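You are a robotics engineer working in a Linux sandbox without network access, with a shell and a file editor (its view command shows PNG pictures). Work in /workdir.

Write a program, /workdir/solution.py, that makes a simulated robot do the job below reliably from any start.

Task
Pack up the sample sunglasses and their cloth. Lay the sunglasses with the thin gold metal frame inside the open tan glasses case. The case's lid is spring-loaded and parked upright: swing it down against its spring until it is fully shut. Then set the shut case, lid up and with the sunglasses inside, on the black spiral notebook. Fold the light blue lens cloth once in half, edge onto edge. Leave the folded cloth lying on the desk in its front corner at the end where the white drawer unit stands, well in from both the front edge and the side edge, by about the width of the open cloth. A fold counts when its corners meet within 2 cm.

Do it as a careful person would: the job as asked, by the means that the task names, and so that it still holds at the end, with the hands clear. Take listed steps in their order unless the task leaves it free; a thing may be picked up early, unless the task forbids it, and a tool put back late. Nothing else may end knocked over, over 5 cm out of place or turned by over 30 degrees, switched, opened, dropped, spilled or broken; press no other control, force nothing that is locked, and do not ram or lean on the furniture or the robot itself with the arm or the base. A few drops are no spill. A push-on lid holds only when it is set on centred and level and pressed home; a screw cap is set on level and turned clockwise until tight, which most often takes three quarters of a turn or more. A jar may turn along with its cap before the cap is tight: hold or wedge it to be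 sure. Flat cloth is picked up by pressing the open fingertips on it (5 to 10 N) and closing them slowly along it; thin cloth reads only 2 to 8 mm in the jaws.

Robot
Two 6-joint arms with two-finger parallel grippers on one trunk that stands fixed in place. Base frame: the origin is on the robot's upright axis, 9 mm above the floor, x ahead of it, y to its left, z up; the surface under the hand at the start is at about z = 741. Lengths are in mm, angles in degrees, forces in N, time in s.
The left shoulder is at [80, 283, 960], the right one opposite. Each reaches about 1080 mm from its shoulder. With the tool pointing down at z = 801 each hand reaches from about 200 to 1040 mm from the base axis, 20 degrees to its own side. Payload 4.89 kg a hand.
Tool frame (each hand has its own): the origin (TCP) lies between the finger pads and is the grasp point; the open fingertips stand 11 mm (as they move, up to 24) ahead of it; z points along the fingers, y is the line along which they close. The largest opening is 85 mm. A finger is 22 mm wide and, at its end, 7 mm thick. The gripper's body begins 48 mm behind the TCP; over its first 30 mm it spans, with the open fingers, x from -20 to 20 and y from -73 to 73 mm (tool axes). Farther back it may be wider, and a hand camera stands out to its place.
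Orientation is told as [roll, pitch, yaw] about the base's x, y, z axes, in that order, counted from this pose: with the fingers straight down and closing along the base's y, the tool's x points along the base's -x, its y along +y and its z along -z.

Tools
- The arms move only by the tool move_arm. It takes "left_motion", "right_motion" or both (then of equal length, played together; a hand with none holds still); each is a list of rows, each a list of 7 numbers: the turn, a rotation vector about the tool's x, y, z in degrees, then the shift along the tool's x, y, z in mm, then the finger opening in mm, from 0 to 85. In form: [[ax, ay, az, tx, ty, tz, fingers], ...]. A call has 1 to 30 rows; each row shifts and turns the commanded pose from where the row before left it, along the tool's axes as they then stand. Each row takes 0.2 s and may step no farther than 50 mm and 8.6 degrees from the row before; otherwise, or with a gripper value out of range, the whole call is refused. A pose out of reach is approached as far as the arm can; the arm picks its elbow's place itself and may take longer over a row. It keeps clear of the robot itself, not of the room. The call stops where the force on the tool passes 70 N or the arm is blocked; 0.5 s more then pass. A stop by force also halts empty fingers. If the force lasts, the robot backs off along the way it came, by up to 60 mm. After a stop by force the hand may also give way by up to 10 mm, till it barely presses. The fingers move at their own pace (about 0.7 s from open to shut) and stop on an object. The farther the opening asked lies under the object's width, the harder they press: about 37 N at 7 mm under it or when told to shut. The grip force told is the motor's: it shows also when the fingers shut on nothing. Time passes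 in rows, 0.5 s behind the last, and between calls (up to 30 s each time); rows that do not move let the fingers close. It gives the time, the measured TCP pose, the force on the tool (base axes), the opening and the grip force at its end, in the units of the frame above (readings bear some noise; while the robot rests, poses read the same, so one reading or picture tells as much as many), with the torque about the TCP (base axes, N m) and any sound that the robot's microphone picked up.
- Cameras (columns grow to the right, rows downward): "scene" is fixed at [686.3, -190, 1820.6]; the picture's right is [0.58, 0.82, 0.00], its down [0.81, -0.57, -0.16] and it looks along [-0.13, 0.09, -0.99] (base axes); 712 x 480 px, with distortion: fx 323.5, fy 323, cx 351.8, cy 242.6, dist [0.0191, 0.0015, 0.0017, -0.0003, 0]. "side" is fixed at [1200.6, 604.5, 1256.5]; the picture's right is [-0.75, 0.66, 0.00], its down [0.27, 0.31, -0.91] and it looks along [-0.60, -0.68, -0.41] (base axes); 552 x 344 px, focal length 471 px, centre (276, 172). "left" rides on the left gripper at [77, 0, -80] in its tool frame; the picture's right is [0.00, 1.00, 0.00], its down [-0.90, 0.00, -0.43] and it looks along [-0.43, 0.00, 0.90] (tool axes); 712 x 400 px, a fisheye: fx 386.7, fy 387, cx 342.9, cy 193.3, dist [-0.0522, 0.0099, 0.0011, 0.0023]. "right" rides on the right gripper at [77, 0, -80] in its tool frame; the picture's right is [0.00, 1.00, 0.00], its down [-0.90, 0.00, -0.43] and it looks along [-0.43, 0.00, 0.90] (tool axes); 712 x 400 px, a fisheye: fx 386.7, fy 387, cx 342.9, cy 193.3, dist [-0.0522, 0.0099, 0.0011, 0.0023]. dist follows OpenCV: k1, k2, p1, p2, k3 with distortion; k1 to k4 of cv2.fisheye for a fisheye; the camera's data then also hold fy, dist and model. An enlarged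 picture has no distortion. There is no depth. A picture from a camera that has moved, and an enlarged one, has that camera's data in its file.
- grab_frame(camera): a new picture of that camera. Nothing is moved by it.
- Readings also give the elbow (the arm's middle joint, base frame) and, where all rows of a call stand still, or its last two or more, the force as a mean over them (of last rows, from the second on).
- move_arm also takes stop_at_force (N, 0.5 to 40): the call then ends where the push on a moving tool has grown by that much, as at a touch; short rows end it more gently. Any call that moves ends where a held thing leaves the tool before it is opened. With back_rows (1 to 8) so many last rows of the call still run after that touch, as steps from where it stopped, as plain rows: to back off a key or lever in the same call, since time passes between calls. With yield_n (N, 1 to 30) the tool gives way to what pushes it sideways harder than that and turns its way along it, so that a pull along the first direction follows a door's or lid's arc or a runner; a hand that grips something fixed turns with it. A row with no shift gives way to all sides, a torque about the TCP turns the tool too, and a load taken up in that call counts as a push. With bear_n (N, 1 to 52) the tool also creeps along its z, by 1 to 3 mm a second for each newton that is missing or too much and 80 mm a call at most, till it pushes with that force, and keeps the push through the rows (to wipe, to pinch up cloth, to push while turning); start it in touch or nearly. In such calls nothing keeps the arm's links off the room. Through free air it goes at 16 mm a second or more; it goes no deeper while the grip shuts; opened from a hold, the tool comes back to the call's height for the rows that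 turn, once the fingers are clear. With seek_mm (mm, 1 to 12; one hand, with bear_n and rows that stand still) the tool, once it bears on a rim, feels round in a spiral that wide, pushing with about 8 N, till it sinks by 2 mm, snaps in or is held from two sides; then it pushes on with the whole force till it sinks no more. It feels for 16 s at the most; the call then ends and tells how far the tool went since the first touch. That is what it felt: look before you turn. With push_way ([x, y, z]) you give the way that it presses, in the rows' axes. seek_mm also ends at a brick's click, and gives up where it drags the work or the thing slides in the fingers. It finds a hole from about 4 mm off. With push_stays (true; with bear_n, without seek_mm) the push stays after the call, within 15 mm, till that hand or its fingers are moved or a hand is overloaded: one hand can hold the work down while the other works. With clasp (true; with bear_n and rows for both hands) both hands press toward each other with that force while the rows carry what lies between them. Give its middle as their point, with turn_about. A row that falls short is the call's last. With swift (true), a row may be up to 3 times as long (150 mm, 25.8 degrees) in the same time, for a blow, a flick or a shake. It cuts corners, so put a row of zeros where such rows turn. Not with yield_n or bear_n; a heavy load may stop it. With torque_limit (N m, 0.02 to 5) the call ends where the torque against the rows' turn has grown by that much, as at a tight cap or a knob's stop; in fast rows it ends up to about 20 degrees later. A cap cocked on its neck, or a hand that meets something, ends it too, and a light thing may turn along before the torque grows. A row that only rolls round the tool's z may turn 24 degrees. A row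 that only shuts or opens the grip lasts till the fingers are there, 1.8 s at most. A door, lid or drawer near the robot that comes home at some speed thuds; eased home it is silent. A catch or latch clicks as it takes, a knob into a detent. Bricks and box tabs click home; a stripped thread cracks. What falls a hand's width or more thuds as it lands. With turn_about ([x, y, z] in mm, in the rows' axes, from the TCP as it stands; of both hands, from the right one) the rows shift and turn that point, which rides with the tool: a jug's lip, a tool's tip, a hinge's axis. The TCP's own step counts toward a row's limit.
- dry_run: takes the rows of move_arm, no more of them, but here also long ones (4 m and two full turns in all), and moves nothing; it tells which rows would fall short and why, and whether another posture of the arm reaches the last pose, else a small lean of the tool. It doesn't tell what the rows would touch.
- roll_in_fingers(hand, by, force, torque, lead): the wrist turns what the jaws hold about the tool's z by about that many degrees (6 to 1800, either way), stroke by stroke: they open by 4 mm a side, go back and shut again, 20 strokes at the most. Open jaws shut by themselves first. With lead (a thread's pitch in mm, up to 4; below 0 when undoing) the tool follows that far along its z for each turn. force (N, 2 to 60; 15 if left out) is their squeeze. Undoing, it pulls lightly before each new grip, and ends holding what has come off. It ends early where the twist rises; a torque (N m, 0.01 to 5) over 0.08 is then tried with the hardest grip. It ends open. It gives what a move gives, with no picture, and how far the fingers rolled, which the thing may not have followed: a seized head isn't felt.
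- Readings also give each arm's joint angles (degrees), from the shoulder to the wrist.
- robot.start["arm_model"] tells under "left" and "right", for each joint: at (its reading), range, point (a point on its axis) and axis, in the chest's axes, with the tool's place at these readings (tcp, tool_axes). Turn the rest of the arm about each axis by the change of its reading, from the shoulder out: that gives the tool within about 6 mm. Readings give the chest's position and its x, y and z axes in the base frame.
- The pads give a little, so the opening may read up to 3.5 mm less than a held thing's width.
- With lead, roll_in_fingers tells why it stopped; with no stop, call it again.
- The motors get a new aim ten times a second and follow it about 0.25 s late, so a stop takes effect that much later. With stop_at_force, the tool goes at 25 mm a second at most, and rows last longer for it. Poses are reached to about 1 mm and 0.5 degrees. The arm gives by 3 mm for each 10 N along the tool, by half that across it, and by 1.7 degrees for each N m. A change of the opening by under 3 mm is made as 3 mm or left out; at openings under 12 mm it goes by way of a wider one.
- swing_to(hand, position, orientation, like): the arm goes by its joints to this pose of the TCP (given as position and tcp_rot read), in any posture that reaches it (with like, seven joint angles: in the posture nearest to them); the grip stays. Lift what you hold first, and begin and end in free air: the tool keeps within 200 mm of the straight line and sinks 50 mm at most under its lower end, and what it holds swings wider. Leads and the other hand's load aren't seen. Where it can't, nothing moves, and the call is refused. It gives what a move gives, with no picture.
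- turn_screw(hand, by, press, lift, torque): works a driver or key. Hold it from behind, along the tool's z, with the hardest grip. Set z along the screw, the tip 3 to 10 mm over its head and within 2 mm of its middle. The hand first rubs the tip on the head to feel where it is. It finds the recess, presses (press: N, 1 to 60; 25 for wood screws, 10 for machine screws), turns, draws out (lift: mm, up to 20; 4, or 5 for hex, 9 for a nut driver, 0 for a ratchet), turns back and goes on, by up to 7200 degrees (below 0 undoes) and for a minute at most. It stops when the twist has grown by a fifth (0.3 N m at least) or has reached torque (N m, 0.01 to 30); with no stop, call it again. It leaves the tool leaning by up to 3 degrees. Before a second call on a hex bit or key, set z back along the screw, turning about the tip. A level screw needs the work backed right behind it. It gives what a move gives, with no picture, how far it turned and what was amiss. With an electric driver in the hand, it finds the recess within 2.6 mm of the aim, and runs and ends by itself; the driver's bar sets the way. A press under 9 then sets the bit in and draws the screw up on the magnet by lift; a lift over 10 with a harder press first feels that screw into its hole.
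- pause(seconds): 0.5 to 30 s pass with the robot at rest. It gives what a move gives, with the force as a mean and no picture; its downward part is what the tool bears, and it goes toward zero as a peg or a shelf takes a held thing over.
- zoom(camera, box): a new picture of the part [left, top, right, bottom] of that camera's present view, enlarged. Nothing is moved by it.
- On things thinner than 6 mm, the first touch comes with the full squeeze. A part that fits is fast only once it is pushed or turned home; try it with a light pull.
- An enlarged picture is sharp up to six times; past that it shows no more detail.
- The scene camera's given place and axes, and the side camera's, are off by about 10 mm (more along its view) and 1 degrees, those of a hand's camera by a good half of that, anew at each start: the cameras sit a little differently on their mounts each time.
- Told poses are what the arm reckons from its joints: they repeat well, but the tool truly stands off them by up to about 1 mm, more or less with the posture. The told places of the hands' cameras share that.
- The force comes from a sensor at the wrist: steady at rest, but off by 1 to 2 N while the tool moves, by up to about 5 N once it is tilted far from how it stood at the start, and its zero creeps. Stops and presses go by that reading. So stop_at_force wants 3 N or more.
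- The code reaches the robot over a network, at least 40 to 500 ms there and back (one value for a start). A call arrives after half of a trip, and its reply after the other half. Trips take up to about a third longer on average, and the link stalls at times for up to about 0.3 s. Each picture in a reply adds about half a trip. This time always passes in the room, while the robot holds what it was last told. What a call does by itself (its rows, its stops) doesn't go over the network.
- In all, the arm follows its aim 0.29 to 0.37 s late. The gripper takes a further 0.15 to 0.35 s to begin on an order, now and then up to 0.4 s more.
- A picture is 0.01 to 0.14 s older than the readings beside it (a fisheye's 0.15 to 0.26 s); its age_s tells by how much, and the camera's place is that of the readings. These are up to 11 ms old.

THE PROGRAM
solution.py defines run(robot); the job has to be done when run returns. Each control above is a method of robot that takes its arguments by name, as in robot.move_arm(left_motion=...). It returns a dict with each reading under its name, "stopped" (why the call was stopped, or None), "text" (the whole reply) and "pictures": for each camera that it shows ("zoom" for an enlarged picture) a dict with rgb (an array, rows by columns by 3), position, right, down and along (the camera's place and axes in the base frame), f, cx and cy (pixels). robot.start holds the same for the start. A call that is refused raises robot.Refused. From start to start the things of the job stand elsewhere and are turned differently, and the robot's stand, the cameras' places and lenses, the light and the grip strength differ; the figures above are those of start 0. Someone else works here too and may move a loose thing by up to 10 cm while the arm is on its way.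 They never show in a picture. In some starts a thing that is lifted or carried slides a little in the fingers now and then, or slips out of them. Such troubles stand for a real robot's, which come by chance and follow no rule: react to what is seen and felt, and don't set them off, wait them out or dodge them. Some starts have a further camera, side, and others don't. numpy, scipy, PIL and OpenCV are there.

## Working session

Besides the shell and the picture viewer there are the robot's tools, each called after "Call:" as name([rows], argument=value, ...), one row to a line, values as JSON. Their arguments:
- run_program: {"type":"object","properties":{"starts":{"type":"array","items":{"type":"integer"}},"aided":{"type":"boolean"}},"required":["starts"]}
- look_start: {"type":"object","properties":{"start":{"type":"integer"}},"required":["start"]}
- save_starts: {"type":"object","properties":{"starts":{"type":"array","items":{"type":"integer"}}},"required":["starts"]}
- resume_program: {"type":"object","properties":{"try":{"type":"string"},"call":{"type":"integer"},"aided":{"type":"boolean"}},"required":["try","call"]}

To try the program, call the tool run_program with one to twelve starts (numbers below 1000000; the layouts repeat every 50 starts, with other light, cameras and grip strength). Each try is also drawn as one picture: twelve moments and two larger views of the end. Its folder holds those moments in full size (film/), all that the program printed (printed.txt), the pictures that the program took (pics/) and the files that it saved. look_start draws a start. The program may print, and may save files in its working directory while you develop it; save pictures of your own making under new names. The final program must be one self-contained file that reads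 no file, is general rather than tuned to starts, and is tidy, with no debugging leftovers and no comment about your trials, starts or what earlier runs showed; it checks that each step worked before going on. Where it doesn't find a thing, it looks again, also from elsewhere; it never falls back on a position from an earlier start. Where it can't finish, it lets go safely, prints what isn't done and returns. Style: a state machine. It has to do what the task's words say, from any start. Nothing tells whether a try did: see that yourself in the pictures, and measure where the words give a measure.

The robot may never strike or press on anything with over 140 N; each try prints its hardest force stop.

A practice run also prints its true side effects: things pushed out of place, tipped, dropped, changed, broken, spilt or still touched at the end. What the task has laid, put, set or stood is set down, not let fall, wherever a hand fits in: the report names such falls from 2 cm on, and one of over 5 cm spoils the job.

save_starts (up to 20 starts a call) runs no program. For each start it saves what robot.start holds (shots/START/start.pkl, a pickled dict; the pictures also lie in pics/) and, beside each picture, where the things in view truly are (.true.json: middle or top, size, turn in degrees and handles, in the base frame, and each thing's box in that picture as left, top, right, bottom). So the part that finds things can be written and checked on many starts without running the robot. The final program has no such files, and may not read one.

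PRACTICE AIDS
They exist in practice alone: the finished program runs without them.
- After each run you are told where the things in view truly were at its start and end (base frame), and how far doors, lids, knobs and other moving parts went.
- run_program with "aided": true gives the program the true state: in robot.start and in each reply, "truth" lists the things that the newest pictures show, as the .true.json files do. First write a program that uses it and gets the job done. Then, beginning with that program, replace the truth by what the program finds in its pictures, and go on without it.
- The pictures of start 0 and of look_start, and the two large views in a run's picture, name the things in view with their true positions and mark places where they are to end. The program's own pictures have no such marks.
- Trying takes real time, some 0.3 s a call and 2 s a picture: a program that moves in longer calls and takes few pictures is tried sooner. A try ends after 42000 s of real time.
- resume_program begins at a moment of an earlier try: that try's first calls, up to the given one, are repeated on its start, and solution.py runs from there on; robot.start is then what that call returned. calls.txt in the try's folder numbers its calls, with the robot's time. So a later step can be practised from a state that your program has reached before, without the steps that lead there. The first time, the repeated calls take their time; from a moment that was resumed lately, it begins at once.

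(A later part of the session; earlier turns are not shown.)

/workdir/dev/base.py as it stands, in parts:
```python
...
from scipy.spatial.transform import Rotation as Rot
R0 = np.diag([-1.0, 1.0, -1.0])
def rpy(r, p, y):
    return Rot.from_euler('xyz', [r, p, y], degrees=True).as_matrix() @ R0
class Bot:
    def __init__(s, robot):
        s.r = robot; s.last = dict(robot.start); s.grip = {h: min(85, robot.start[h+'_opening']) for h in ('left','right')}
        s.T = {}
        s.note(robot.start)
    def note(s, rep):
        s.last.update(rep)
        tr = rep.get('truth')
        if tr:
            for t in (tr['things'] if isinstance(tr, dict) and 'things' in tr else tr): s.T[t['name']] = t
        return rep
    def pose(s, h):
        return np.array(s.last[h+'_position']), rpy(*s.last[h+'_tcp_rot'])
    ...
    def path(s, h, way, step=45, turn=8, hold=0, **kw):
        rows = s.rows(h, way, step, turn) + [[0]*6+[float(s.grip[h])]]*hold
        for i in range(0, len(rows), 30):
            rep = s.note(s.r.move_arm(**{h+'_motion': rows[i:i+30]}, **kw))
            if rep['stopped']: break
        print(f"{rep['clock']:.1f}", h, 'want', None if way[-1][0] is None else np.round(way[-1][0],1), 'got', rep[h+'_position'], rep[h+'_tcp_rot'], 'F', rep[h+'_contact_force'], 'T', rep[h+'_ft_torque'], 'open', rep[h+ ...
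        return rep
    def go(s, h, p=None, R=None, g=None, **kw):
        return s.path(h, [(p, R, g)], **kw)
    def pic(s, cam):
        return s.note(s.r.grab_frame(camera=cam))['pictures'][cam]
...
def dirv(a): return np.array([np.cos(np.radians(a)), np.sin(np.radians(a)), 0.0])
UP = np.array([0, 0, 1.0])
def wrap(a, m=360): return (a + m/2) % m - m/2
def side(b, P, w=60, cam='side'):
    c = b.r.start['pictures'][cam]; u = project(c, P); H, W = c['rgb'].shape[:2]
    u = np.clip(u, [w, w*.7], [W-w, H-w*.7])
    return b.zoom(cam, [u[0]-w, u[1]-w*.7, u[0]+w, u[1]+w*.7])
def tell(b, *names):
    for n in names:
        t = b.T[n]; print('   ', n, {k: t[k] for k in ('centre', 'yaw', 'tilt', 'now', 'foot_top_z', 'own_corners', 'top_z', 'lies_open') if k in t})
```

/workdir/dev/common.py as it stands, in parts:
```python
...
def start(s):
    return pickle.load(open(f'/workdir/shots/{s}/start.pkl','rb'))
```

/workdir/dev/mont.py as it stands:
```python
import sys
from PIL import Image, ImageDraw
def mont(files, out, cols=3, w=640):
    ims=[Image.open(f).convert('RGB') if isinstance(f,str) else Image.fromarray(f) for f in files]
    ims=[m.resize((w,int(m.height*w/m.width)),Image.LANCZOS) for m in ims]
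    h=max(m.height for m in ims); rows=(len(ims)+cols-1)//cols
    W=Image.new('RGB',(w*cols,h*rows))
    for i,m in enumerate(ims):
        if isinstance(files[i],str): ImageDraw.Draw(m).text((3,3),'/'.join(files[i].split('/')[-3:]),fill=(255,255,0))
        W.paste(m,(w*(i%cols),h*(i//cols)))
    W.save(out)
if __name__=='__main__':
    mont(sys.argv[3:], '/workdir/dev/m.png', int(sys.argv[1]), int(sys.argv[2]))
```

```bash
cd /workdir && cut -c1-170 runs/004_start2/printed.txt | head -28; python3 dev/mont.py 3 500 $(ls runs/004_start2/pics/*.png | grep -v 000_ | sed -n '1,4p;9,10p')
```

```text
3.3 left want [560. 480. 781.] got [560.2, 479.7, 780.2] [0.0, 0.1, 0.0] F [0.4, 0.0, 0.3] T [0.0, 0.04, 0.01] open 85.2 0.1 None None []
7.2 left want [560. 480. 751.] got [560.1, 479.9, 756.2] [0.0, 0.1, 0.0] F [-0.2, -0.3, 0.7] T [0.06, -0.04, 0.02] open 85.2 0.1 stopped in row 15 (left hand): the force 
TIP 85 10.200000000000045
9.4 left want [560. 480. 781.] got [559.9, 479.6, 780.5] [0.0, 0.1, 0.0] F [0.3, 0.0, -0.1] T [0.0, 0.04, 0.0] open 70.4 0.1 None None []
12.7 left want [560. 480. 751.] got [559.8, 479.9, 761.4] [0.0, 0.1, 0.0] F [0.5, 0.1, 0.7] T [0.01, 0.01, 0.02] open 70.4 0.2 stopped in row 12 (left hand): the force on
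TIP 70 15.399999999999977
14.9 left want [560. 480. 781.] got [560.1, 480.4, 781.0] [0.1, -0.1, 0.0] F [0.2, 0.1, -0.2] T [0.0, 0.05, -0.01] open 55.2 0.0 None None []
17.9 left want [560. 480. 751.] got [560.0, 480.3, 765.0] [0.0, -0.1, 0.0] F [0.5, 0.1, 0.7] T [-0.01, 0.0, 0.03] open 55.2 0.4 stopped in row 11 (left hand): the force o
TIP 55 19.0
20.1 left want [560. 480. 781.] got [559.9, 480.0, 781.4] [0.0, -0.1, 0.0] F [-0.3, -0.1, -0.2] T [0.03, -0.05, -0.01] open 40.3 0.0 None None []
22.8 left want [560. 480. 751.] got [559.8, 480.3, 767.6] [0.0, 0.0, 0.0] F [0.2, 0.1, 1.0] T [-0.02, -0.01, 0.03] open 40.3 0.1 stopped in row 10 (left hand): the force 
TIP 40 21.600000000000023
25.0 left want [560. 480. 781.] got [560.4, 479.8, 781.1] [0.0, -0.1, 0.0] F [0.0, 0.1, 0.1] T [-0.01, -0.02, -0.01] open 20.5 0.0 None None []
27.5 left want [560. 480. 751.] got [560.4, 480.1, 769.4] [0.0, 0.0, 0.0] F [0.4, 0.0, 1.2] T [0.0, 0.01, 0.01] open 20.5 0.1 stopped in row 9 (left hand): the force on t
TIP 20 23.399999999999977
29.7 left want [560. 480. 781.] got [559.7, 479.5, 781.0] [0.0, -0.1, 0.0] F [0.2, 0.2, -0.2] T [-0.03, 0.02, 0.0] open 0.0 25.4 None None []
32.3 left want [560. 480. 751.] got [559.7, 479.5, 769.1] [0.0, 0.0, 0.0] F [0.5, 0.0, 0.8] T [-0.02, 0.07, 0.02] open 0.0 25.8 stopped in row 9 (left hand): the force on
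TIP 0 23.100000000000023
33.9 left want [560. 480. 896.] got [559.7, 479.6, 896.0] [0.1, -0.3, 0.0] F [-0.1, -0.2, 0.3] T [0.03, -0.02, 0.0] open 58.0 0.2 None None []
36.9 left want [448. 403. 866.] got [448.0, 403.4, 866.1] [-0.1, 0.0, -69.3] F [0.5, -0.1, 0.1] T [0.04, 0.08, 0.02] open 58.0 0.1 None None []
39.5 left want [448. 403. 774.] got [448.1, 403.2, 774.2] [-0.3, 0.0, -68.7] F [0.1, 0.0, 0.5] T [0.0, 0.0, 0.02] open 58.0 0.0 None None []
42.5 left want None got [448.2, 403.2, 774.2] [-0.3, 0.0, -68.7] F [0.2, 0.0, 0.5] T [0.0, 0.02, 0.01] open 44.0 0.0 None None []
44.1 left want None got [448.2, 403.2, 774.2] [-0.3, 0.0, -68.7] F [0.2, -0.2, 0.7] T [0.02, 0.01, 0.02] open 40.0 0.1 None None []
45.7 left want None got [448.2, 403.2, 774.2] [-0.3, 0.0, -68.7] F [0.3, 0.2, 0.6] T [-0.03, 0.03, 0.02] open 36.0 0.0 None None []
47.3 left want None got [448.2, 403.2, 774.2] [-0.3, 0.0, -68.7] F [0.2, 0.2, 0.5] T [-0.02, 0.02, 0.02] open 32.9 0.0 None None []
48.9 left want None got [448.2, 403.2, 774.2] [-0.3, 0.0, -68.7] F [0.2, -0.1, 0.5] T [0.01, 0.01, 0.02] open 30.1 0.1 None None []
50.5 left want None got [448.2, 403.2, 774.2] [-0.3, 0.0, -68.7] F [0.2, 0.2, 0.5] T [-0.02, 0.02, 0.02] open 26.7 0.1 None None []
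    gold sunglasses {'centre': [446.0, 401.0, 762.0], 'yaw': -67.0, 'tilt': 1, 'foot_top_z': [751.0, 773.0]}
```

View /workdir/dev/m.png

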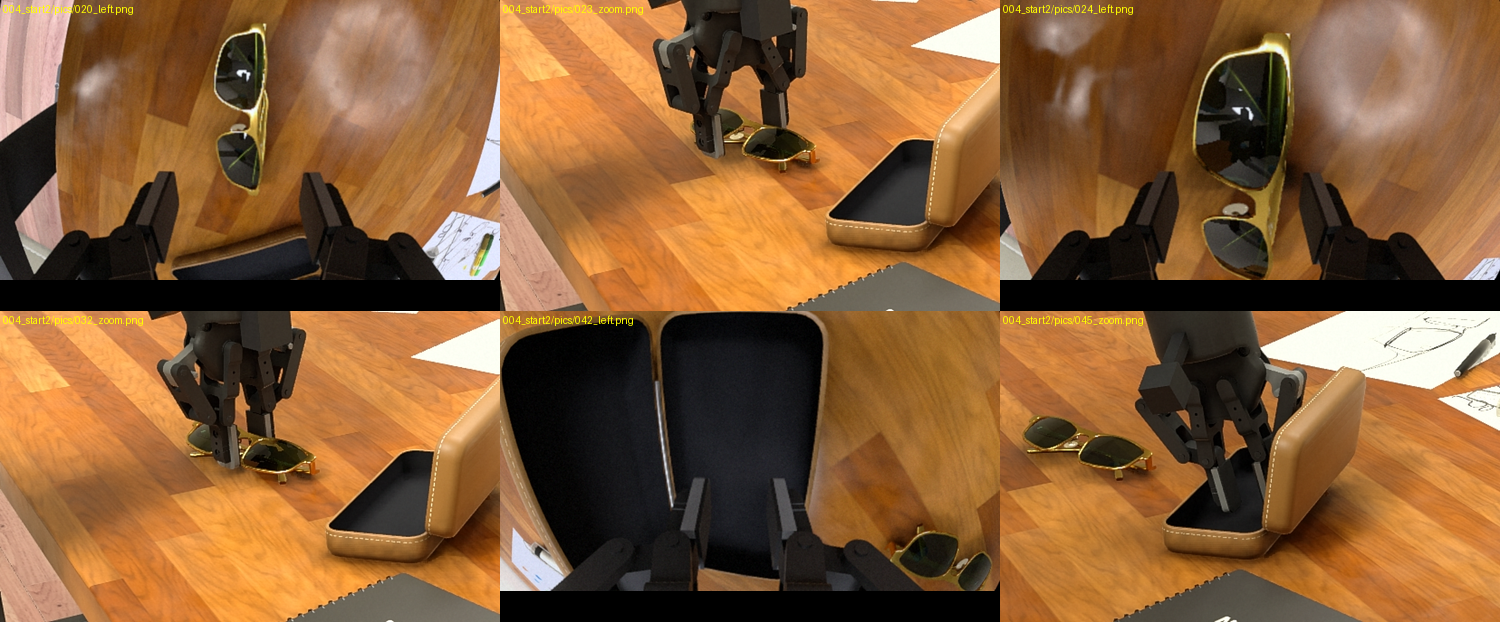

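```bash
cd /workdir && python3 - <<'EOF'
s=open('dev/base.py').read()
s=s.replace("R0 = np.diag","def print(*a):\n    with open('log.txt','a') as f: f.write(' '.join(map(str,a))+'\\n')\nR0 = np.diag",1)
s=s.replace("""h, 'want', None if way[-1][0] is None else np.round(way[-1][0],1), 'got', rep""","""h[0], rep""").replace("""rep['stopped'], rep.get('sound'), list(rep.get('pictures', {})))""","""(rep['stopped'] or '')[:60], [v for k,v in rep.items() if 'sound' in k or 'hear' in k] or '')""")
open('dev/base.py','w').write(s)
EOF
cat > dev/e2.py <<'EOF'
def run(robot):
    b = Bot(robot); h = 'left'
    g = b.T['gold sunglasses']; c = b.T['tan glasses case']
    G = np.array(g['centre']); C = np.array(c['centre']); z0 = c['foot_top_z'][0]
    G[2] = C[2] = z0
    G += dirv(g['yaw']+90)*5
    R = rpy(0, 0, wrap(g['yaw'], 180))
    b.go(h, G+UP*120, R, 50, hold=1)
    b.go(h, G+UP*28, R, step=20, hold=1)
    for w in (27, 24, 21, 18, 15, 12):
        r = b.go(h, g=w, hold=2)
        if r['left_finger_force'] > 10: break
    side(b, G); b.pic(h); tell(b, 'gold sunglasses', 'gold sunglasses outer arm')
    b.go(h, G+UP*160, step=20); b.pic(h); side(b, G+UP*140); tell(b, 'gold sunglasses', 'gold sunglasses outer arm', 'gold sunglasses inner arm')
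    R = rpy(-10, 0, c['yaw']+180)
    tip = C + UP*8
    b.go(h, tip-R[:,2]*160, R, step=25)
    b.go(h, tip-R[:,2]*50, R, step=20)
    b.go(h, tip-R[:,2]*18, R, step=2, stop_at_force=3); side(b, C+UP*40); b.pic(h)
    tell(b, 'gold sunglasses', 'tan glasses case', 'tan case lid')
    b.go(h, b.pose(h)[0]+UP*1.5)
    b.go(h, g=42, hold=2); b.pic(h)
    b.go(h, tip-R[:,2]*160, R, step=15); side(b, C+UP*40)
    tell(b, 'gold sunglasses', 'tan glasses case', 'tan case lid')
    v = dirv(c['yaw']+90); H = C + v*39.5 + UP*22
    R = rpy(0, 0, c['yaw']+90)
    b.go(h, H+v*65+UP*130, R, 40)
    b.go(h, H+v*65+UP*(58+22), R, step=20)
    for d in (48, 43, 38, 33, 25, 15):
        b.go(h, H+v*d+UP*(58+22), R, step=2, hold=2); side(b, C+UP*40)
        tell(b, 'tan glasses case', 'tan case lid')
EOF
cat dev/base.py dev/e2.py > solution.py
```

```text
(no output)
```

Call:
run_program(starts=[2], aided=true)

```text
start 2: the program ran to its end; ended at 56 s after 34 calls; force stops 0; side effects: tan case lid is still touched; picture: runs/005_start2/film.png
truly, at the start (base frame, mm): gold sunglasses middle [448.0, 403.0, 762.0], turned -69.0 degrees; tan case top [521.0, 231.0, 748.0], turned -135.0 degrees; tan case lid middle [564.0, 188.0, 804.0], turned to 100.0 degrees (shut 0.0, open 100.0); tan glasses case middle [521.0, 231.0, 757.0], turned -135.0 degrees; notebook middle [384.0, 25.0, 752.0], turned -74.0 degrees; lens cloth middle [471.0, -199.0, 746.0], its own corners [[391.0, -129.0, 746.0], [402.0, -279.0, 746.0], [552.0, -268.0, 746.0], [541.0, -119.0, 746.0]], 100% lying open; desk right corner top [471.0, -204.0, 746.0], turned -90.0 degrees; eraser middle [671.0, -28.0, 752.0], turned -20.0 degrees; caliper slide middle [668.0, -135.0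, 749.0], slid to 0.0 (shut 0.0, open 150.0); gold sunglasses outer arm middle [465.0, 396.0, 748.0], turned to 1.2 degrees (shut 0.0, open 86.0); gold sunglasses inner arm middle [454.0, 419.0, 753.0], turned to -0.0 degrees (shut 0.0, open 86.0); caliper middle [665.0, -202.0, 748.0], turned -90.0 degrees; black felt pen cap middle [727.0, 120.0, 752.0], turned -120.0 degrees; ruler roller middle [846.0, 224.0, 755.0], turned to 0.1 degrees (shut 0.0, open 360.0); rolling ruler middle [864.0, 234.0, 756.0], turned -60.0 degrees
truly, at the end (base frame, mm): gold sunglasses middle [504.0, 244.0, 764.0], turned 53.0 degrees; tan case top [501.0, 250.0, 748.0], turned -135.0 degrees; tan case lid middle [544.0, 207.0, 805.0], turned to 98.3 degrees (shut 0.0, open 100.0); tan glasses case middle [501.0, 250.0, 757.0], turned -135.0 degrees; notebook middle [384.0, 25.0, 752.0], turned -74.0 degrees; lens cloth middle [471.0, -199.0, 746.0], its own corners [[391.0, -129.0, 746.0], [402.0, -279.0, 746.0], [552.0, -268.0, 746.0], [541.0, -119.0, 746.0]], 100% lying open; desk right corner top [471.0, -204.0, 746.0], turned -90.0 degrees; gold sunglasses inner arm middle [487.0, 241.0, 756.0], turned to -0.0 degrees (shut 0.0, open 86.0); gold sunglasses outer arm middle [500.0, 262.0, 751.0], turned to 1.3 degrees (shut 0.0, open 86.0); black felt pen cap middle [727.0, 120.0, 752.0], turned -120.0 degrees; eraser middle [671.0, -28.0, 752.0], turned -20.0 degrees; ruler roller middle [846.0, 224.0, 755.0], turned to 0.1 degrees (shut 0.0, open 360.0); caliper slide middle [668.0, -135.0, 749.0], slid to 0.0 (shut 0.0, open 150.0); rolling ruler middle [864.0, 234.0, 756.0], turned -60.0 degrees; caliper middle [665.0, -202.0, 748.0], turned -90.0 degrees; sports frame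 study sheet middle [918.0, 277.0, 746.0], its own corners [[774.0, 379.0, 747.0], [782.0, 164.0, 746.0], [1061.0, 174.0, 746.0], [1053.0, 390.0, 746.0]], 100% lying open
truly, parts that move: tan case lid turns from 0 (shut) to 100 (open) degrees: 100 at the start, 98.2 to 100 on the way, 98.3 at the end; caliper slide slides from 0 (shut) to 150 (open) mm: 0 at the start, 0 to 0 on the way, 0 at the end; gold sunglasses outer arm turns from 0 (shut) to 86 (open) degrees: 1.2 at the start, 1.1 to 1.5 on the way, 1.3 at the end; gold sunglasses inner arm turns from 0 (shut) to 86 (open) degrees: -0 at the start, -0 to -0 on the way, -0 at the end; ruler roller turns from 0 (shut) to 360 (open) degrees: 0.1 at the start, 0.1 to 0.1 on the way, 0.1 at the end
```

```bash
cd /workdir && R=$(ls -d runs/* | tail -1); ls $R; cat $R/log.txt | cut -c1-170; python3 dev/mont.py 4 450 $(ls $R/pics/*.png | grep -v 000_ | sed -n '1,8p;9p;11p;13,14p')
```

```text
calls.txt
film
film.png
log.txt
pics
printed.txt
solution.py
2.9 l [452.5, 404.8, 865.7] [0.1, 0.2, -69.1] F [0.2, -0.3, 0.0] T [0.05, 0.02, 0.02] open 50.5 0.1  
5.1 l [452.9, 404.0, 774.1] [-0.3, -0.1, -69.0] F [0.0, 0.3, 0.2] T [-0.04, 0.01, 0.02] open 50.5 0.0  
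7.3 l [453.0, 404.0, 774.2] [-0.3, -0.2, -69.0] F [0.1, 0.4, 0.3] T [-0.05, 0.02, 0.02] open 27.3 0.0  
8.9 l [453.0, 404.0, 774.3] [-0.3, -0.2, -69.0] F [0.2, 0.3, 0.2] T [-0.05, 0.03, 0.03] open 24.5 0.0  
10.5 l [452.8, 404.1, 775.3] [0.0, -0.3, -69.1] F [1.2, 0.1, 2.6] T [-0.01, -0.06, 0.02] open 22.9 20.5  
    gold sunglasses {'centre': [449.0, 403.0, 762.0], 'yaw': -67.0, 'tilt': 2, 'foot_top_z': [751.0, 774.0]}
    gold sunglasses outer arm {'centre': [466.0, 397.0, 748.0], 'now': 1.1}
13.9 l [452.7, 404.7, 904.8] [-0.2, -0.2, -69.1] F [0.0, 0.1, -0.4] T [-0.02, 0.0, -0.01] open 22.9 20.4  
    gold sunglasses {'centre': [449.0, 403.0, 892.0], 'yaw': -67.0, 'tilt': 3, 'foot_top_z': [881.0, 904.0]}
    gold sunglasses outer arm {'centre': [465.0, 398.0, 878.0], 'now': 1.4}
    gold sunglasses inner arm {'centre': [454.0, 420.0, 883.0], 'now': -0.0}
18.8 l [501.4, 250.9, 912.1] [-10.3, -0.4, 45.0] F [-0.5, -0.1, -0.8] T [0.02, -0.08, 0.01] open 22.9 20.0  
21.0 l [514.6, 237.1, 802.7] [-9.9, 0.3, 45.0] F [0.1, -0.1, -0.6] T [0.04, -0.01, 0.02] open 22.9 20.6  
24.7 l [517.5, 234.1, 780.2] [-9.8, 0.3, 45.0] F [0.6, -0.1, 1.3] T [0.01, -0.03, -0.01] open 22.9 19.9 stopped in row 15 (left hand): the force on the tool changed 
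    gold sunglasses {'centre': [522.0, 229.0, 769.0], 'yaw': 47.0, 'tilt': 13, 'foot_top_z': [753.0, 784.0]}
    tan glasses case {'centre': [521.0, 231.0, 757.0], 'yaw': -135.0, 'tilt': 0, 'foot_top_z': [746.0, 768.0]}
    tan case lid {'centre': [564.0, 188.0, 804.0], 'now': 100.0}
26.9 l [517.5, 234.1, 781.4] [-9.8, 0.3, 45.0] F [0.0, -0.1, -0.5] T [0.02, -0.01, 0.01] open 22.9 19.5  
28.9 l [517.4, 234.2, 781.5] [-10.2, 0.1, 45.0] F [0.0, 0.0, -0.5] T [-0.01, -0.01, 0.0] open 41.5 0.1  
32.1 l [500.8, 250.0, 911.7] [-9.7, -0.2, 45.0] F [-0.2, -0.3, -0.8] T [0.04, -0.05, 0.0] open 41.5 0.2  
    gold sunglasses {'centre': [523.0, 226.0, 764.0], 'yaw': 53.0, 'tilt': 1, 'foot_top_z': [753.0, 776.0]}
    tan glasses case {'centre': [520.0, 232.0, 757.0], 'yaw': -135.0, 'tilt': 0, 'foot_top_z': [746.0, 768.0]}
    tan case lid {'centre': [564.0, 189.0, 804.0], 'now': 100.0}
36.0 l [595.1, 157.3, 898.2] [-0.3, -0.1, -44.7] F [-0.1, 0.0, 0.5] T [-0.02, 0.0, 0.02] open 41.5 0.0  
37.6 l [595.2, 157.1, 847.9] [0.2, 0.0, -45.3] F [0.2, 0.1, 0.4] T [-0.02, 0.02, 0.01] open 41.5 0.0  
40.8 l [582.8, 169.0, 847.9] [0.2, 0.0, -44.7] F [0.1, -0.1, 0.2] T [0.02, 0.01, 0.0] open 41.5 0.0  
    tan glasses case {'centre': [520.0, 232.0, 757.0], 'yaw': -135.0, 'tilt': 0, 'foot_top_z': [746.0, 768.0]}
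    tan case lid {'centre': [564.0, 189.0, 804.0], 'now': 100.0}
43.3 l [579.6, 173.0, 848.0] [0.2, 0.0, -45.2] F [0.6, -0.2, 0.3] T [0.02, 0.05, 0.01] open 41.5 0.1  
    tan glasses case {'centre': [520.0, 232.0, 757.0], 'yaw': -135.0, 'tilt': 0, 'foot_top_z': [746.0, 768.0]}
    tan case lid {'centre': [564.0, 189.0, 804.0], 'now': 99.7}
46.5 l [576.3, 176.4, 848.1] [-0.5, 0.1, -45.2] F [0.5, -0.1, 0.1] T [0.02, 0.03, 0.01] open 39.7 0.2  
    tan glasses case {'centre': [518.0, 234.0, 757.0], 'yaw': -135.0, 'tilt': 0, 'foot_top_z': [746.0, 768.0]}
    tan case lid {'centre': [560.0, 191.0, 804.0], 'now': 98.7}
48.9 l [572.3, 179.7, 848.3] [0.2, 0.0, -44.7] F [0.6, -0.2, 0.2] T [0.01, 0.03, 0.01] open 39.7 0.0  
    tan glasses case {'centre': [514.0, 237.0, 757.0], 'yaw': -135.0, 'tilt': 0, 'foot_top_z': [746.0, 768.0]}
    tan case lid {'centre': [557.0, 195.0, 805.0], 'now': 98.3}
51.8 l [566.7, 185.0, 847.7] [0.2, -0.1, -45.2] F [0.3, 0.1, 0.1] T [-0.01, 0.0, 0.01] open 39.7 0.1  
    tan glasses case {'centre': [509.0, 242.0, 757.0], 'yaw': -135.0, 'tilt': 0, 'foot_top_z': [746.0, 768.0]}
    tan case lid {'centre': [551.0, 200.0, 805.0], 'now': 98.3}
54.9 l [559.1, 192.4, 847.9] [-0.3, 0.0, -44.9] F [0.3, -0.1, 0.0] T [0.01, 0.02, 0.01] open 39.7 0.0  
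    tan glasses case {'centre': [501.0, 250.0, 757.0], 'yaw': -135.0, 'tilt': 0, 'foot_top_z': [746.0, 768.0]}
    tan case lid {'centre': [544.0, 207.0, 805.0], 'now': 98.2}
```

View /workdir/dev/m.png

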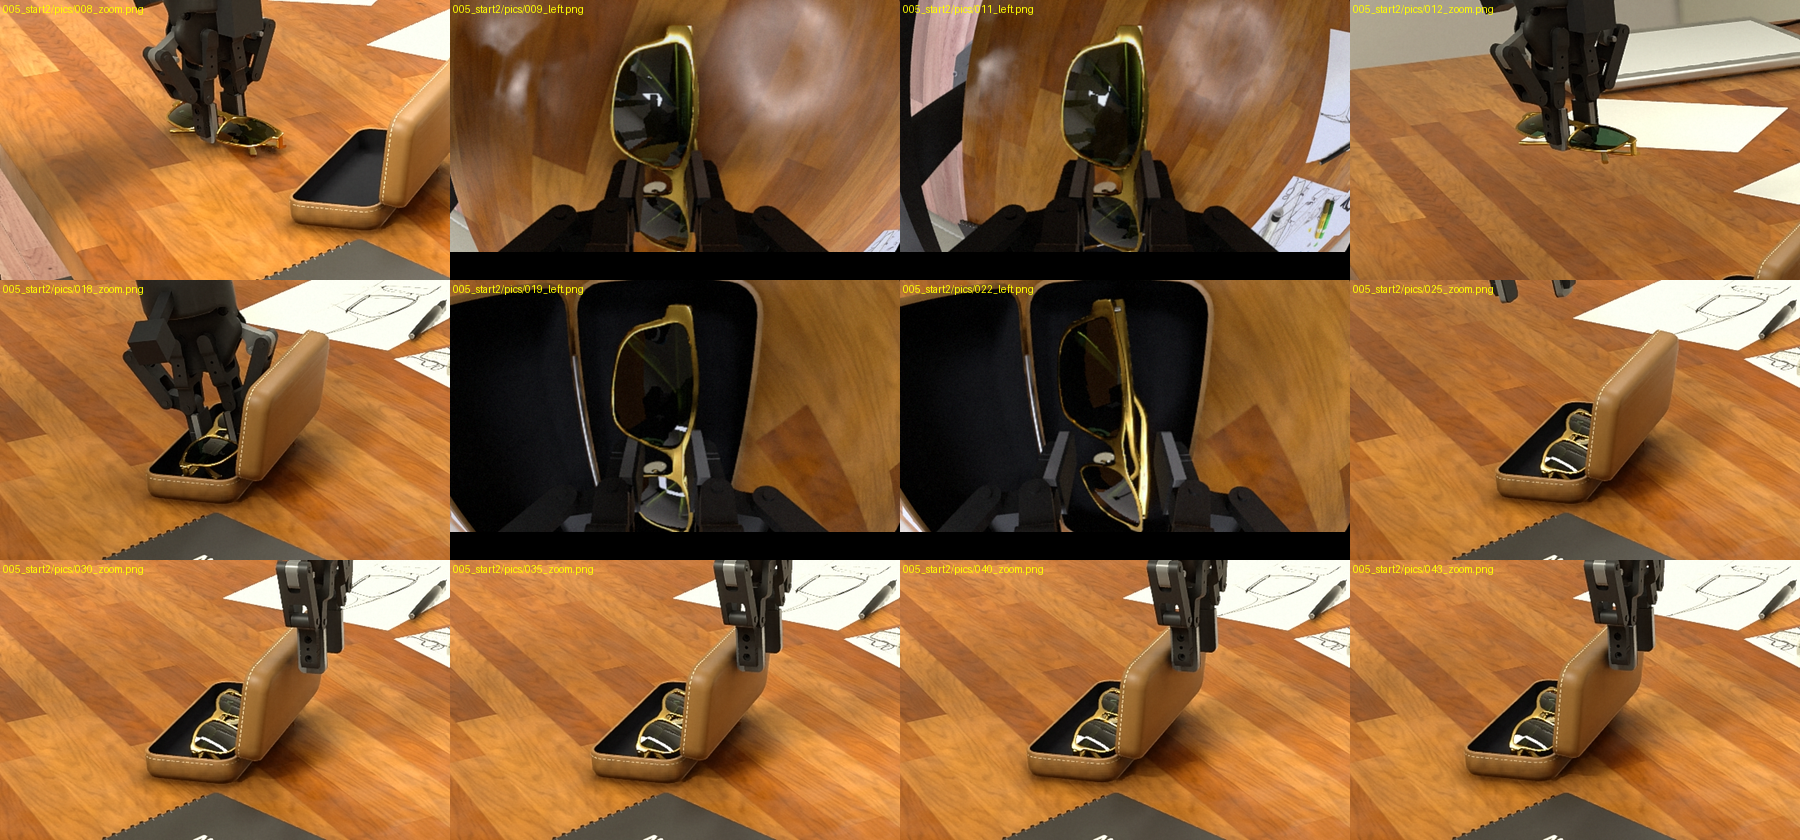

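```bash
cd /workdir && sed -n 17,22p runs/005_start2/calls.txt && python3 - <<'EOF'
s=open('dev/base.py').read()
s=s.replace("c = b.r.start['pictures'][cam]; u","c = b.cams.get(cam) or b.pic(cam); u")
s=s.replace("s.T = {}","s.T = {}; s.cams = {}").replace("s.last.update(rep)","s.last.update(rep); s.cams.update(rep.get('pictures') or {})")
s=s.replace("s.r = robot; s.last = dict(robot.start);","s.r = robot\n        if 'left_opening' not in robot.start: robot.start.update(robot.pause(seconds=0.5))\n        s.last = dict(robot.start);")
open('dev/base.py','w').write(s)
EOF
cat > dev/e3.py <<'EOF'
def run(robot):
    b = Bot(robot); h = 'left'; b.pic('side')
    c = b.T['tan glasses case']
    C = np.array(c['centre']); z0 = c['foot_top_z'][0]; C[2] = z0
    v = dirv(c['yaw']+90); H = C + v*39.5 + UP*22
    R = rpy(0, 0, c['yaw']+90)
    def pt(th, r=72, t=15):
        th = np.radians(th); return H + r*(-v*np.cos(th)+UP*np.sin(th)) + t*(v*np.sin(th)+UP*np.cos(th))
    b.go(h, pt(100)+UP*80, R, 40)
    b.go(h, pt(100)+UP*40, R)
    r = b.go(h, pt(100)+UP*20, R, step=2, stop_at_force=3)
    dz = b.pose(h)[0][2] - pt(100)[2] - 3; print(dz)
    last = 100
    for th in (100, 95, 90, 80, 70, 60, 50, 40, 30, 20, 10, 0):
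        b.path(h, [(pt(a)+UP*dz, R, None) for a in np.linspace(last, th, 5)[1:]], hold=3); last = th
        print(th, b.last['left_mean force'])
        side(b, C+UP*40); tell(b, 'tan glasses case', 'tan case lid')
    b.go(h, C+UP*120); side(b, C+UP*40); tell(b, 'tan glasses case', 'tan case lid')
    b.go(h, C+UP*200); b.pic(h)
EOF
cat dev/base.py dev/e3.py > solution.py
```

```text
17 28.9 s move_arm
18 29.2 s grab_frame
19 32.1 s move_arm
20 32.5 s zoom
21 36.0 s move_arm
22 37.6 s move_arm
```

Call:
resume_program(try="005_start2", call=19, aided=true)

```text
start 2: the program ran to its end; ended at 78 s after 32 calls; force stops 0; side effects: none; picture: runs/006_start2/film.png
truly, at the start (base frame, mm): gold sunglasses middle [448.0, 403.0, 762.0], turned -69.0 degrees; tan case top [521.0, 231.0, 748.0], turned -135.0 degrees; tan case lid middle [564.0, 188.0, 804.0], turned to 100.0 degrees (shut 0.0, open 100.0); tan glasses case middle [521.0, 231.0, 757.0], turned -135.0 degrees; notebook middle [384.0, 25.0, 752.0], turned -74.0 degrees; lens cloth middle [471.0, -199.0, 746.0], its own corners [[391.0, -129.0, 746.0], [402.0, -279.0, 746.0], [552.0, -268.0, 746.0], [541.0, -119.0, 746.0]], 100% lying open; desk right corner top [471.0, -204.0, 746.0], turned -90.0 degrees; eraser middle [671.0, -28.0, 752.0], turned -20.0 degrees; caliper slide middle [668.0, -135.0, 749.0], slid to 0.0 (shut 0.0, open 150.0); gold sunglasses outer arm middle [465.0, 396.0, 748.0], turned to 1.2 degrees (shut 0.0, open 86.0); gold sunglasses inner arm middle [454.0, 419.0, 753.0], turned to -0.0 degrees (shut 0.0, open 86.0); caliper middle [665.0, -202.0, 748.0], turned -90.0 degrees; black felt pen cap middle [727.0, 120.0, 752.0], turned -120.0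 degrees; ruler roller middle [846.0, 224.0, 755.0], turned to 0.1 degrees (shut 0.0, open 360.0); rolling ruler middle [864.0, 234.0, 756.0], turned -60.0 degrees
truly, at the end (base frame, mm): gold sunglasses middle [541.0, 216.0, 764.0], turned 48.0 degrees; tan case top [529.0, 224.0, 748.0], turned -134.0 degrees; tan case lid middle [529.0, 224.0, 783.0], turned to -0.0 degrees (shut 0.0, open 100.0); tan glasses case middle [529.0, 224.0, 757.0], turned -134.0 degrees; notebook middle [384.0, 25.0, 752.0], turned -74.0 degrees; lens cloth middle [471.0, -199.0, 746.0], its own corners [[391.0, -129.0, 746.0], [402.0, -279.0, 746.0], [552.0, -268.0, 746.0], [541.0, -119.0, 746.0]], 100% lying open; desk right corner top [471.0, -204.0, 746.0], turned -90.0 degrees; eraser middle [671.0, -28.0, 752.0], turned -20.0 degrees; caliper slide middle [668.0, -135.0, 749.0], slid to 0.0 (shut 0.0, open 150.0); black felt pen cap middle [727.0, 120.0, 752.0], turned -120.0 degrees; caliper middle [665.0, -202.0, 748.0], turned -90.0 degrees; ruler roller middle [846.0, 224.0, 755.0], turned to 0.1 degrees (shut 0.0, open 360.0); rolling ruler middle [864.0, 234.0, 756.0], turned -60.0 degrees; sports frame study sheet middle [918.0, 277.0, 746.0], its own corners [[774.0, 379.0, 747.0], [782.0, 164.0, 746.0], [1061.0, 174.0, 746.0], [1053.0, 390.0, 746.0]], 100% lying open
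truly, parts that move: tan case lid turns from 0 (shut) to 100 (open) degrees: 100 at the start, -0 to 100 on the way, -0 at the end; caliper slide slides from 0 (shut) to 150 (open) mm: 0 at the start, 0 to 0 on the way, 0 at the end; gold sunglasses outer arm turns from 0 (shut) to 86 (open) degrees: 1.2 at the start, 1.1 to 1.5 on the way, 1.3 at the end; gold sunglasses inner arm turns from 0 (shut) to 86 (open) degrees: -0 at the start, -0 to -0 on the way, -0 at the end; ruler roller turns from 0 (shut) to 360 (open) degrees: 0.1 at the start, 0.1 to 0.1 on the way, 0.1 at the end
```

```bash
cd /workdir && R=$(ls -d runs/* | tail -1); cat $R/log.txt | cut -c1-170 | sed 's/ T \[.*open/ open/'; python3 dev/mont.py 4 450 $(ls $R/pics/*.png | grep -v 000_ | sed -n '2p;5p;7p;8,10p;14,15p')
```

```text
36.0 l [567.9, 184.9, 916.5] [-0.1, -0.1, -45.1] F [0.2, -0.2, 0.3] open 41.5 0.0  
37.2 l [566.9, 185.1, 876.6] [-0.1, -0.2, -44.9] F [-0.1, -0.1, 0.4] open 41.5 0.1  
39.8 l [567.0, 184.8, 865.6] [0.2, 0.1, -44.9] F [0.1, 0.1, 1.5] open 41.5 0.3 stopped in row 9 (left hand): the force on the tool changed  
26.29856444812492
42.2 l [567.5, 184.8, 865.4] [0.2, 0.1, -44.9] F [1.0, -0.7, 6.1] open 40.0 0.0  
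100 [0.9, -0.56, 5.93]
    tan glasses case {'centre': [521.0, 234.0, 757.0], 'yaw': -135.0, 'tilt': 1, 'foot_top_z': [746.0, 769.0]}
    tan case lid {'centre': [565.0, 190.0, 804.0], 'now': 100.0}
45.1 l [563.4, 189.2, 866.4] [-0.1, -0.3, -44.9] F [1.8, -1.1, 10.1] open 40.0 0.7  
95 [1.82, -1.09, 10.23]
    tan glasses case {'centre': [521.0, 234.0, 757.0], 'yaw': -135.0, 'tilt': 0, 'foot_top_z': [746.0, 768.0]}
    tan case lid {'centre': [563.0, 192.0, 805.0], 'now': 97.2}
48.0 l [559.1, 193.6, 866.7] [-0.1, 0.3, -45.1] F [1.1, -0.9, 12.1] open 40.3 1.5  
90 [1.27, -0.77, 12.22]
    tan glasses case {'centre': [520.0, 234.0, 757.0], 'yaw': -135.0, 'tilt': 0, 'foot_top_z': [746.0, 768.0]}
    tan case lid {'centre': [560.0, 194.0, 806.0], 'now': 92.7}
50.8 l [549.8, 202.2, 868.7] [0.1, -0.4, -45.2] F [2.0, -1.4, 14.4] open 40.3 2.0  
80 [2.07, -1.47, 13.93]
    tan glasses case {'centre': [520.0, 234.0, 757.0], 'yaw': -135.0, 'tilt': 0, 'foot_top_z': [746.0, 768.0]}
    tan case lid {'centre': [556.0, 199.0, 808.0], 'now': 83.9}
53.7 l [540.2, 212.0, 869.2] [-0.1, -0.1, -44.9] F [0.3, 0.6, 18.5] open 40.9 2.8  
70 [0.32, 0.39, 18.55]
    tan glasses case {'centre': [520.0, 234.0, 757.0], 'yaw': -135.0, 'tilt': 0, 'foot_top_z': [746.0, 768.0]}
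    tan case lid {'centre': [550.0, 204.0, 810.0], 'now': 74.1}
56.6 l [530.0, 220.2, 856.6] [-0.1, 0.5, -44.8] F [0.5, -0.3, 0.5] open 40.3 0.1  ['click']
60 [0.49, -0.13, 0.39]
    tan glasses case {'centre': [529.0, 224.0, 757.0], 'yaw': -134.0, 'tilt': 0, 'foot_top_z': [746.0, 768.0]}
    tan case lid {'centre': [529.0, 224.0, 783.0], 'now': -0.0}
59.5 l [523.4, 229.1, 858.8] [-0.1, 0.1, -45.2] F [0.0, -0.2, 0.5] open 40.3 0.0  
50 [0.14, -0.14, 0.47]
    tan glasses case {'centre': [529.0, 224.0, 757.0], 'yaw': -134.0, 'tilt': 0, 'foot_top_z': [746.0, 768.0]}
    tan case lid {'centre': [529.0, 224.0, 783.0], 'now': -0.0}
62.3 l [515.8, 236.6, 852.6] [-0.1, 0.1, -45.2] F [-0.2, -0.4, 0.3] open 40.3 0.1  
40 [-0.09, -0.19, 0.38]
    tan glasses case {'centre': [529.0, 224.0, 757.0], 'yaw': -134.0, 'tilt': 0, 'foot_top_z': [746.0, 768.0]}
    tan case lid {'centre': [529.0, 224.0, 783.0], 'now': -0.0}
65.2 l [509.3, 242.4, 843.1] [0.1, -0.4, -44.7] F [0.2, -0.3, 0.7] open 40.3 0.0  
30 [0.27, -0.2, 0.64]
    tan glasses case {'centre': [529.0, 224.0, 757.0], 'yaw': -134.0, 'tilt': 0, 'foot_top_z': [746.0, 768.0]}
    tan case lid {'centre': [529.0, 224.0, 783.0], 'now': -0.0}
68.1 l [503.1, 248.1, 832.8] [-0.1, 0.1, -45.2] F [0.0, 0.0, 0.4] open 40.3 0.1  
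20 [0.12, -0.03, 0.26]
    tan glasses case {'centre': [529.0, 224.0, 757.0], 'yaw': -134.0, 'tilt': 0, 'foot_top_z': [746.0, 768.0]}
    tan case lid {'centre': [529.0, 224.0, 783.0], 'now': -0.0}
70.9 l [500.1, 252.5, 821.9] [0.1, 0.2, -44.9] F [0.3, -0.6, 0.3] open 40.3 0.1  
10 [0.19, -0.35, 0.28]
    tan glasses case {'centre': [529.0, 224.0, 757.0], 'yaw': -134.0, 'tilt': 0, 'foot_top_z': [746.0, 768.0]}
    tan case lid {'centre': [529.0, 224.0, 783.0], 'now': -0.0}
73.8 l [497.2, 255.3, 809.8] [0.1, 0.2, -44.8] F [0.6, -0.4, 2.3] open 40.9 0.3  
0 [0.55, -0.39, 1.71]
    tan glasses case {'centre': [529.0, 224.0, 757.0], 'yaw': -134.0, 'tilt': 0, 'foot_top_z': [746.0, 768.0]}
    tan case lid {'centre': [529.0, 224.0, 783.0], 'now': -0.0}
75.7 l [519.1, 231.7, 866.3] [0.0, -0.1, -44.9] F [-0.1, -0.2, 0.0] open 40.3 0.1  
    tan glasses case {'centre': [529.0, 224.0, 757.0], 'yaw': -134.0, 'tilt': 0, 'foot_top_z': [746.0, 768.0]}
    tan case lid {'centre': [529.0, 224.0, 783.0], 'now': -0.0}
77.6 l [520.0, 231.9, 945.3] [-0.1, -0.2, -44.9] F [0.0, -0.1, 0.0] open 40.3 0.2  
```

View /workdir/dev/m.png

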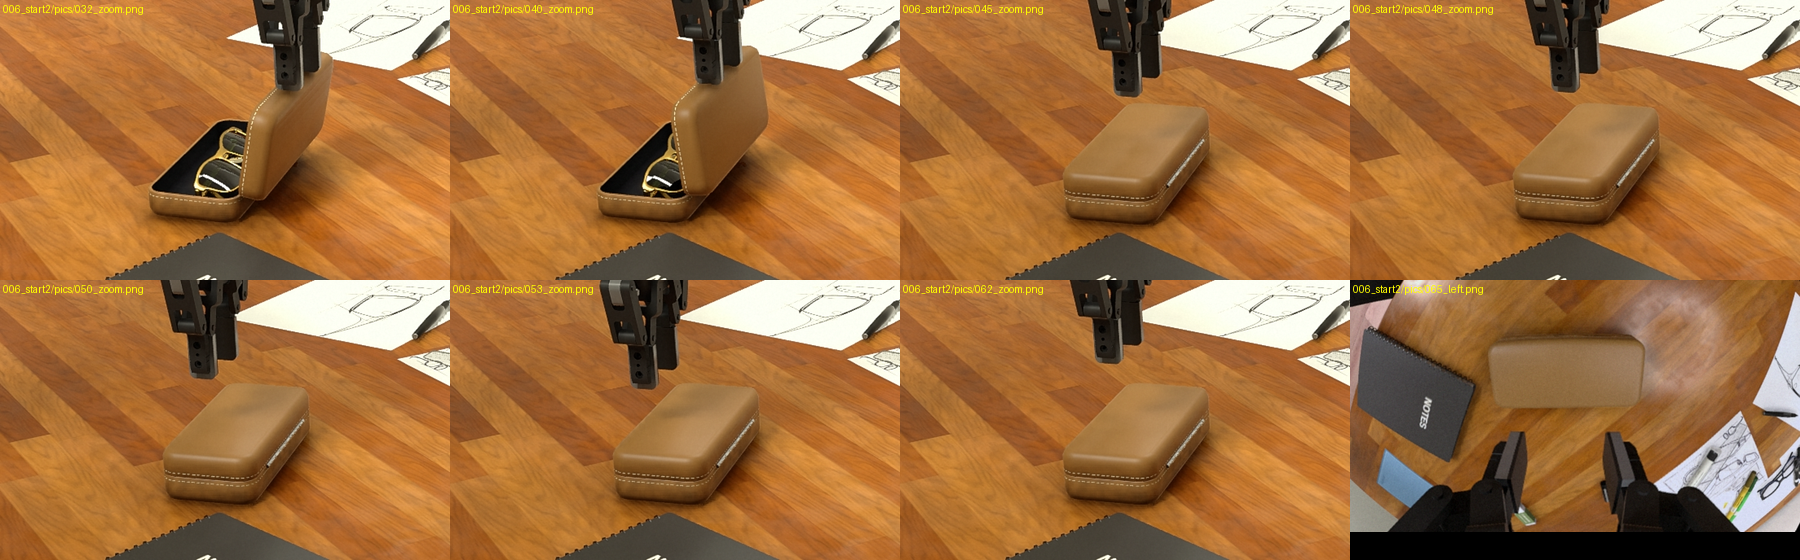

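```bash
cd /workdir && cat > dev/e4.py <<'EOF'
def run(robot):
    b = Bot(robot); h = 'right'
    l = b.T['lens cloth']; co = np.array(l['own_corners']); z0 = b.T['notebook']['foot_top_z'][0]
    L = co.mean(0); L[2] = z0
    e = co[2]-co[1]; yaw = np.degrees(np.arctan2(e[1], e[0])); d = dirv(yaw)
    R = rpy(0, 0, yaw+90)
    def see(): side(b, L+UP*30, 90); tell(b, 'lens cloth')
    w = 40
    P = L - d*(75-12)
    b.go(h, P+UP*120, R, w); b.go(h, P+UP*32, R, step=25)
    b.go(h, P+UP*10, R, step=2, stop_at_force=3)
    b.go(h, hold=3, bear_n=7); b.pic(h)
    b.path(h, [(None, None, x) for x in np.linspace(w, 0, 11)[1:]], hold=3, bear_n=7); b.pic(h); see()
    p = b.pose(h)[0]
    b.go(h, p+UP*25+d*3, step=5); b.pic(h); see()
    S = 130
    arc = lambda a: p + d*S/2*(1-np.cos(np.radians(a))) + UP*(55*np.sin(np.radians(a))+5)
    b.path(h, [(arc(a), R, None) for a in range(30, 91, 6)]); b.pic(h); see()
    b.path(h, [(arc(a), R, None) for a in range(96, 151, 6)]); b.pic(h); see()
    b.path(h, [(arc(a), R, None) for a in range(156, 181, 6)]); b.pic(h); see()
    b.go(h, g=25, hold=2); b.pic(h); see()
    b.go(h, b.pose(h)[0]+UP*40, step=5)
    b.go(h, L+UP*170); b.pic(h); see()
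EOF
cat dev/base.py dev/e4.py > solution.py
```

```text
(no output)
```

Call:
run_program(starts=[2], aided=true)

```text
start 2: the program ran to its end; ended at 39 s after 27 calls; force stops 0; side effects: none; picture: runs/007_start2/film.png
truly, at the start (base frame, mm): gold sunglasses middle [448.0, 403.0, 762.0], turned -69.0 degrees; tan case top [521.0, 231.0, 748.0], turned -135.0 degrees; tan case lid middle [564.0, 188.0, 804.0], turned to 100.0 degrees (shut 0.0, open 100.0); tan glasses case middle [521.0, 231.0, 757.0], turned -135.0 degrees; notebook middle [384.0, 25.0, 752.0], turned -74.0 degrees; lens cloth middle [471.0, -199.0, 746.0], its own corners [[391.0, -129.0, 746.0], [402.0, -279.0, 746.0], [552.0, -268.0, 746.0], [541.0, -119.0, 746.0]], 100% lying open; desk right corner top [471.0, -204.0, 746.0], turned -90.0 degrees; eraser middle [671.0, -28.0, 752.0], turned -20.0 degrees; caliper slide middle [668.0, -135.0, 749.0], slid to 0.0 (shut 0.0, open 150.0); gold sunglasses outer arm middle [465.0, 396.0, 748.0], turned to 1.2 degrees (shut 0.0, open 86.0); gold sunglasses inner arm middle [454.0, 419.0, 753.0], turned to -0.0 degrees (shut 0.0, open 86.0); caliper middle [665.0, -202.0, 748.0], turned -90.0 degrees; black felt pen cap middle [727.0, 120.0, 752.0], turned -120.0 degrees; ruler roller middle [846.0, 224.0, 755.0], turned to 0.1 degrees (shut 0.0, open 360.0); rolling ruler middle [864.0, 234.0, 756.0], turned -60.0 degrees
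truly, at the end (base frame, mm): gold sunglasses middle [448.0, 403.0, 762.0], turned -69.0 degrees; tan case top [521.0, 231.0, 748.0], turned -135.0 degrees; tan case lid middle [564.0, 188.0, 804.0], turned to 100.0 degrees (shut 0.0, open 100.0); tan glasses case middle [521.0, 231.0, 757.0], turned -135.0 degrees; notebook middle [384.0, 25.0, 752.0], turned -74.0 degrees; lens cloth middle [513.0, -196.0, 750.0], its own corners [[519.0, -125.0, 768.0], [528.0, -266.0, 764.0], [535.0, -270.0, 746.0], [524.0, -121.0, 746.0]], 48% lying open; desk right corner top [471.0, -204.0, 746.0], turned -90.0 degrees; caliper middle [665.0, -202.0, 748.0], turned -90.0 degrees; caliper slide middle [668.0, -135.0, 749.0], slid to 0.0 (shut 0.0, open 150.0); gold sunglasses outer arm middle [465.0, 396.0, 748.0], turned to 1.2 degrees (shut 0.0, open 86.0); eraser middle [671.0, -28.0, 752.0], turned -20.0 degrees; gold sunglasses inner arm middle [454.0, 419.0, 753.0], turned to -0.0 degrees (shut 0.0, open 86.0); black felt pen cap middle [727.0, 120.0, 752.0], turned -120.0 degrees; ruler roller middle [846.0, 224.0, 755.0], turned to 0.1 degrees (shut 0.0, open 360.0); rolling ruler middle [864.0, 234.0, 756.0], turned -60.0 degrees
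truly, parts that move: tan case lid turns from 0 (shut) to 100 (open) degrees: 100 at the start, 100 to 100 on the way, 100 at the end; caliper slide slides from 0 (shut) to 150 (open) mm: 0 at the start, 0 to 0 on the way, 0 at the end; gold sunglasses outer arm turns from 0 (shut) to 86 (open) degrees: 1.2 at the start, 1.2 to 1.2 on the way, 1.2 at the end; gold sunglasses inner arm turns from 0 (shut) to 86 (open) degrees: -0 at the start, -0 to -0 on the way, -0 at the end; ruler roller turns from 0 (shut) to 360 (open) degrees: 0.1 at the start, 0.1 to 0.1 on the way, 0.1 at the end
```

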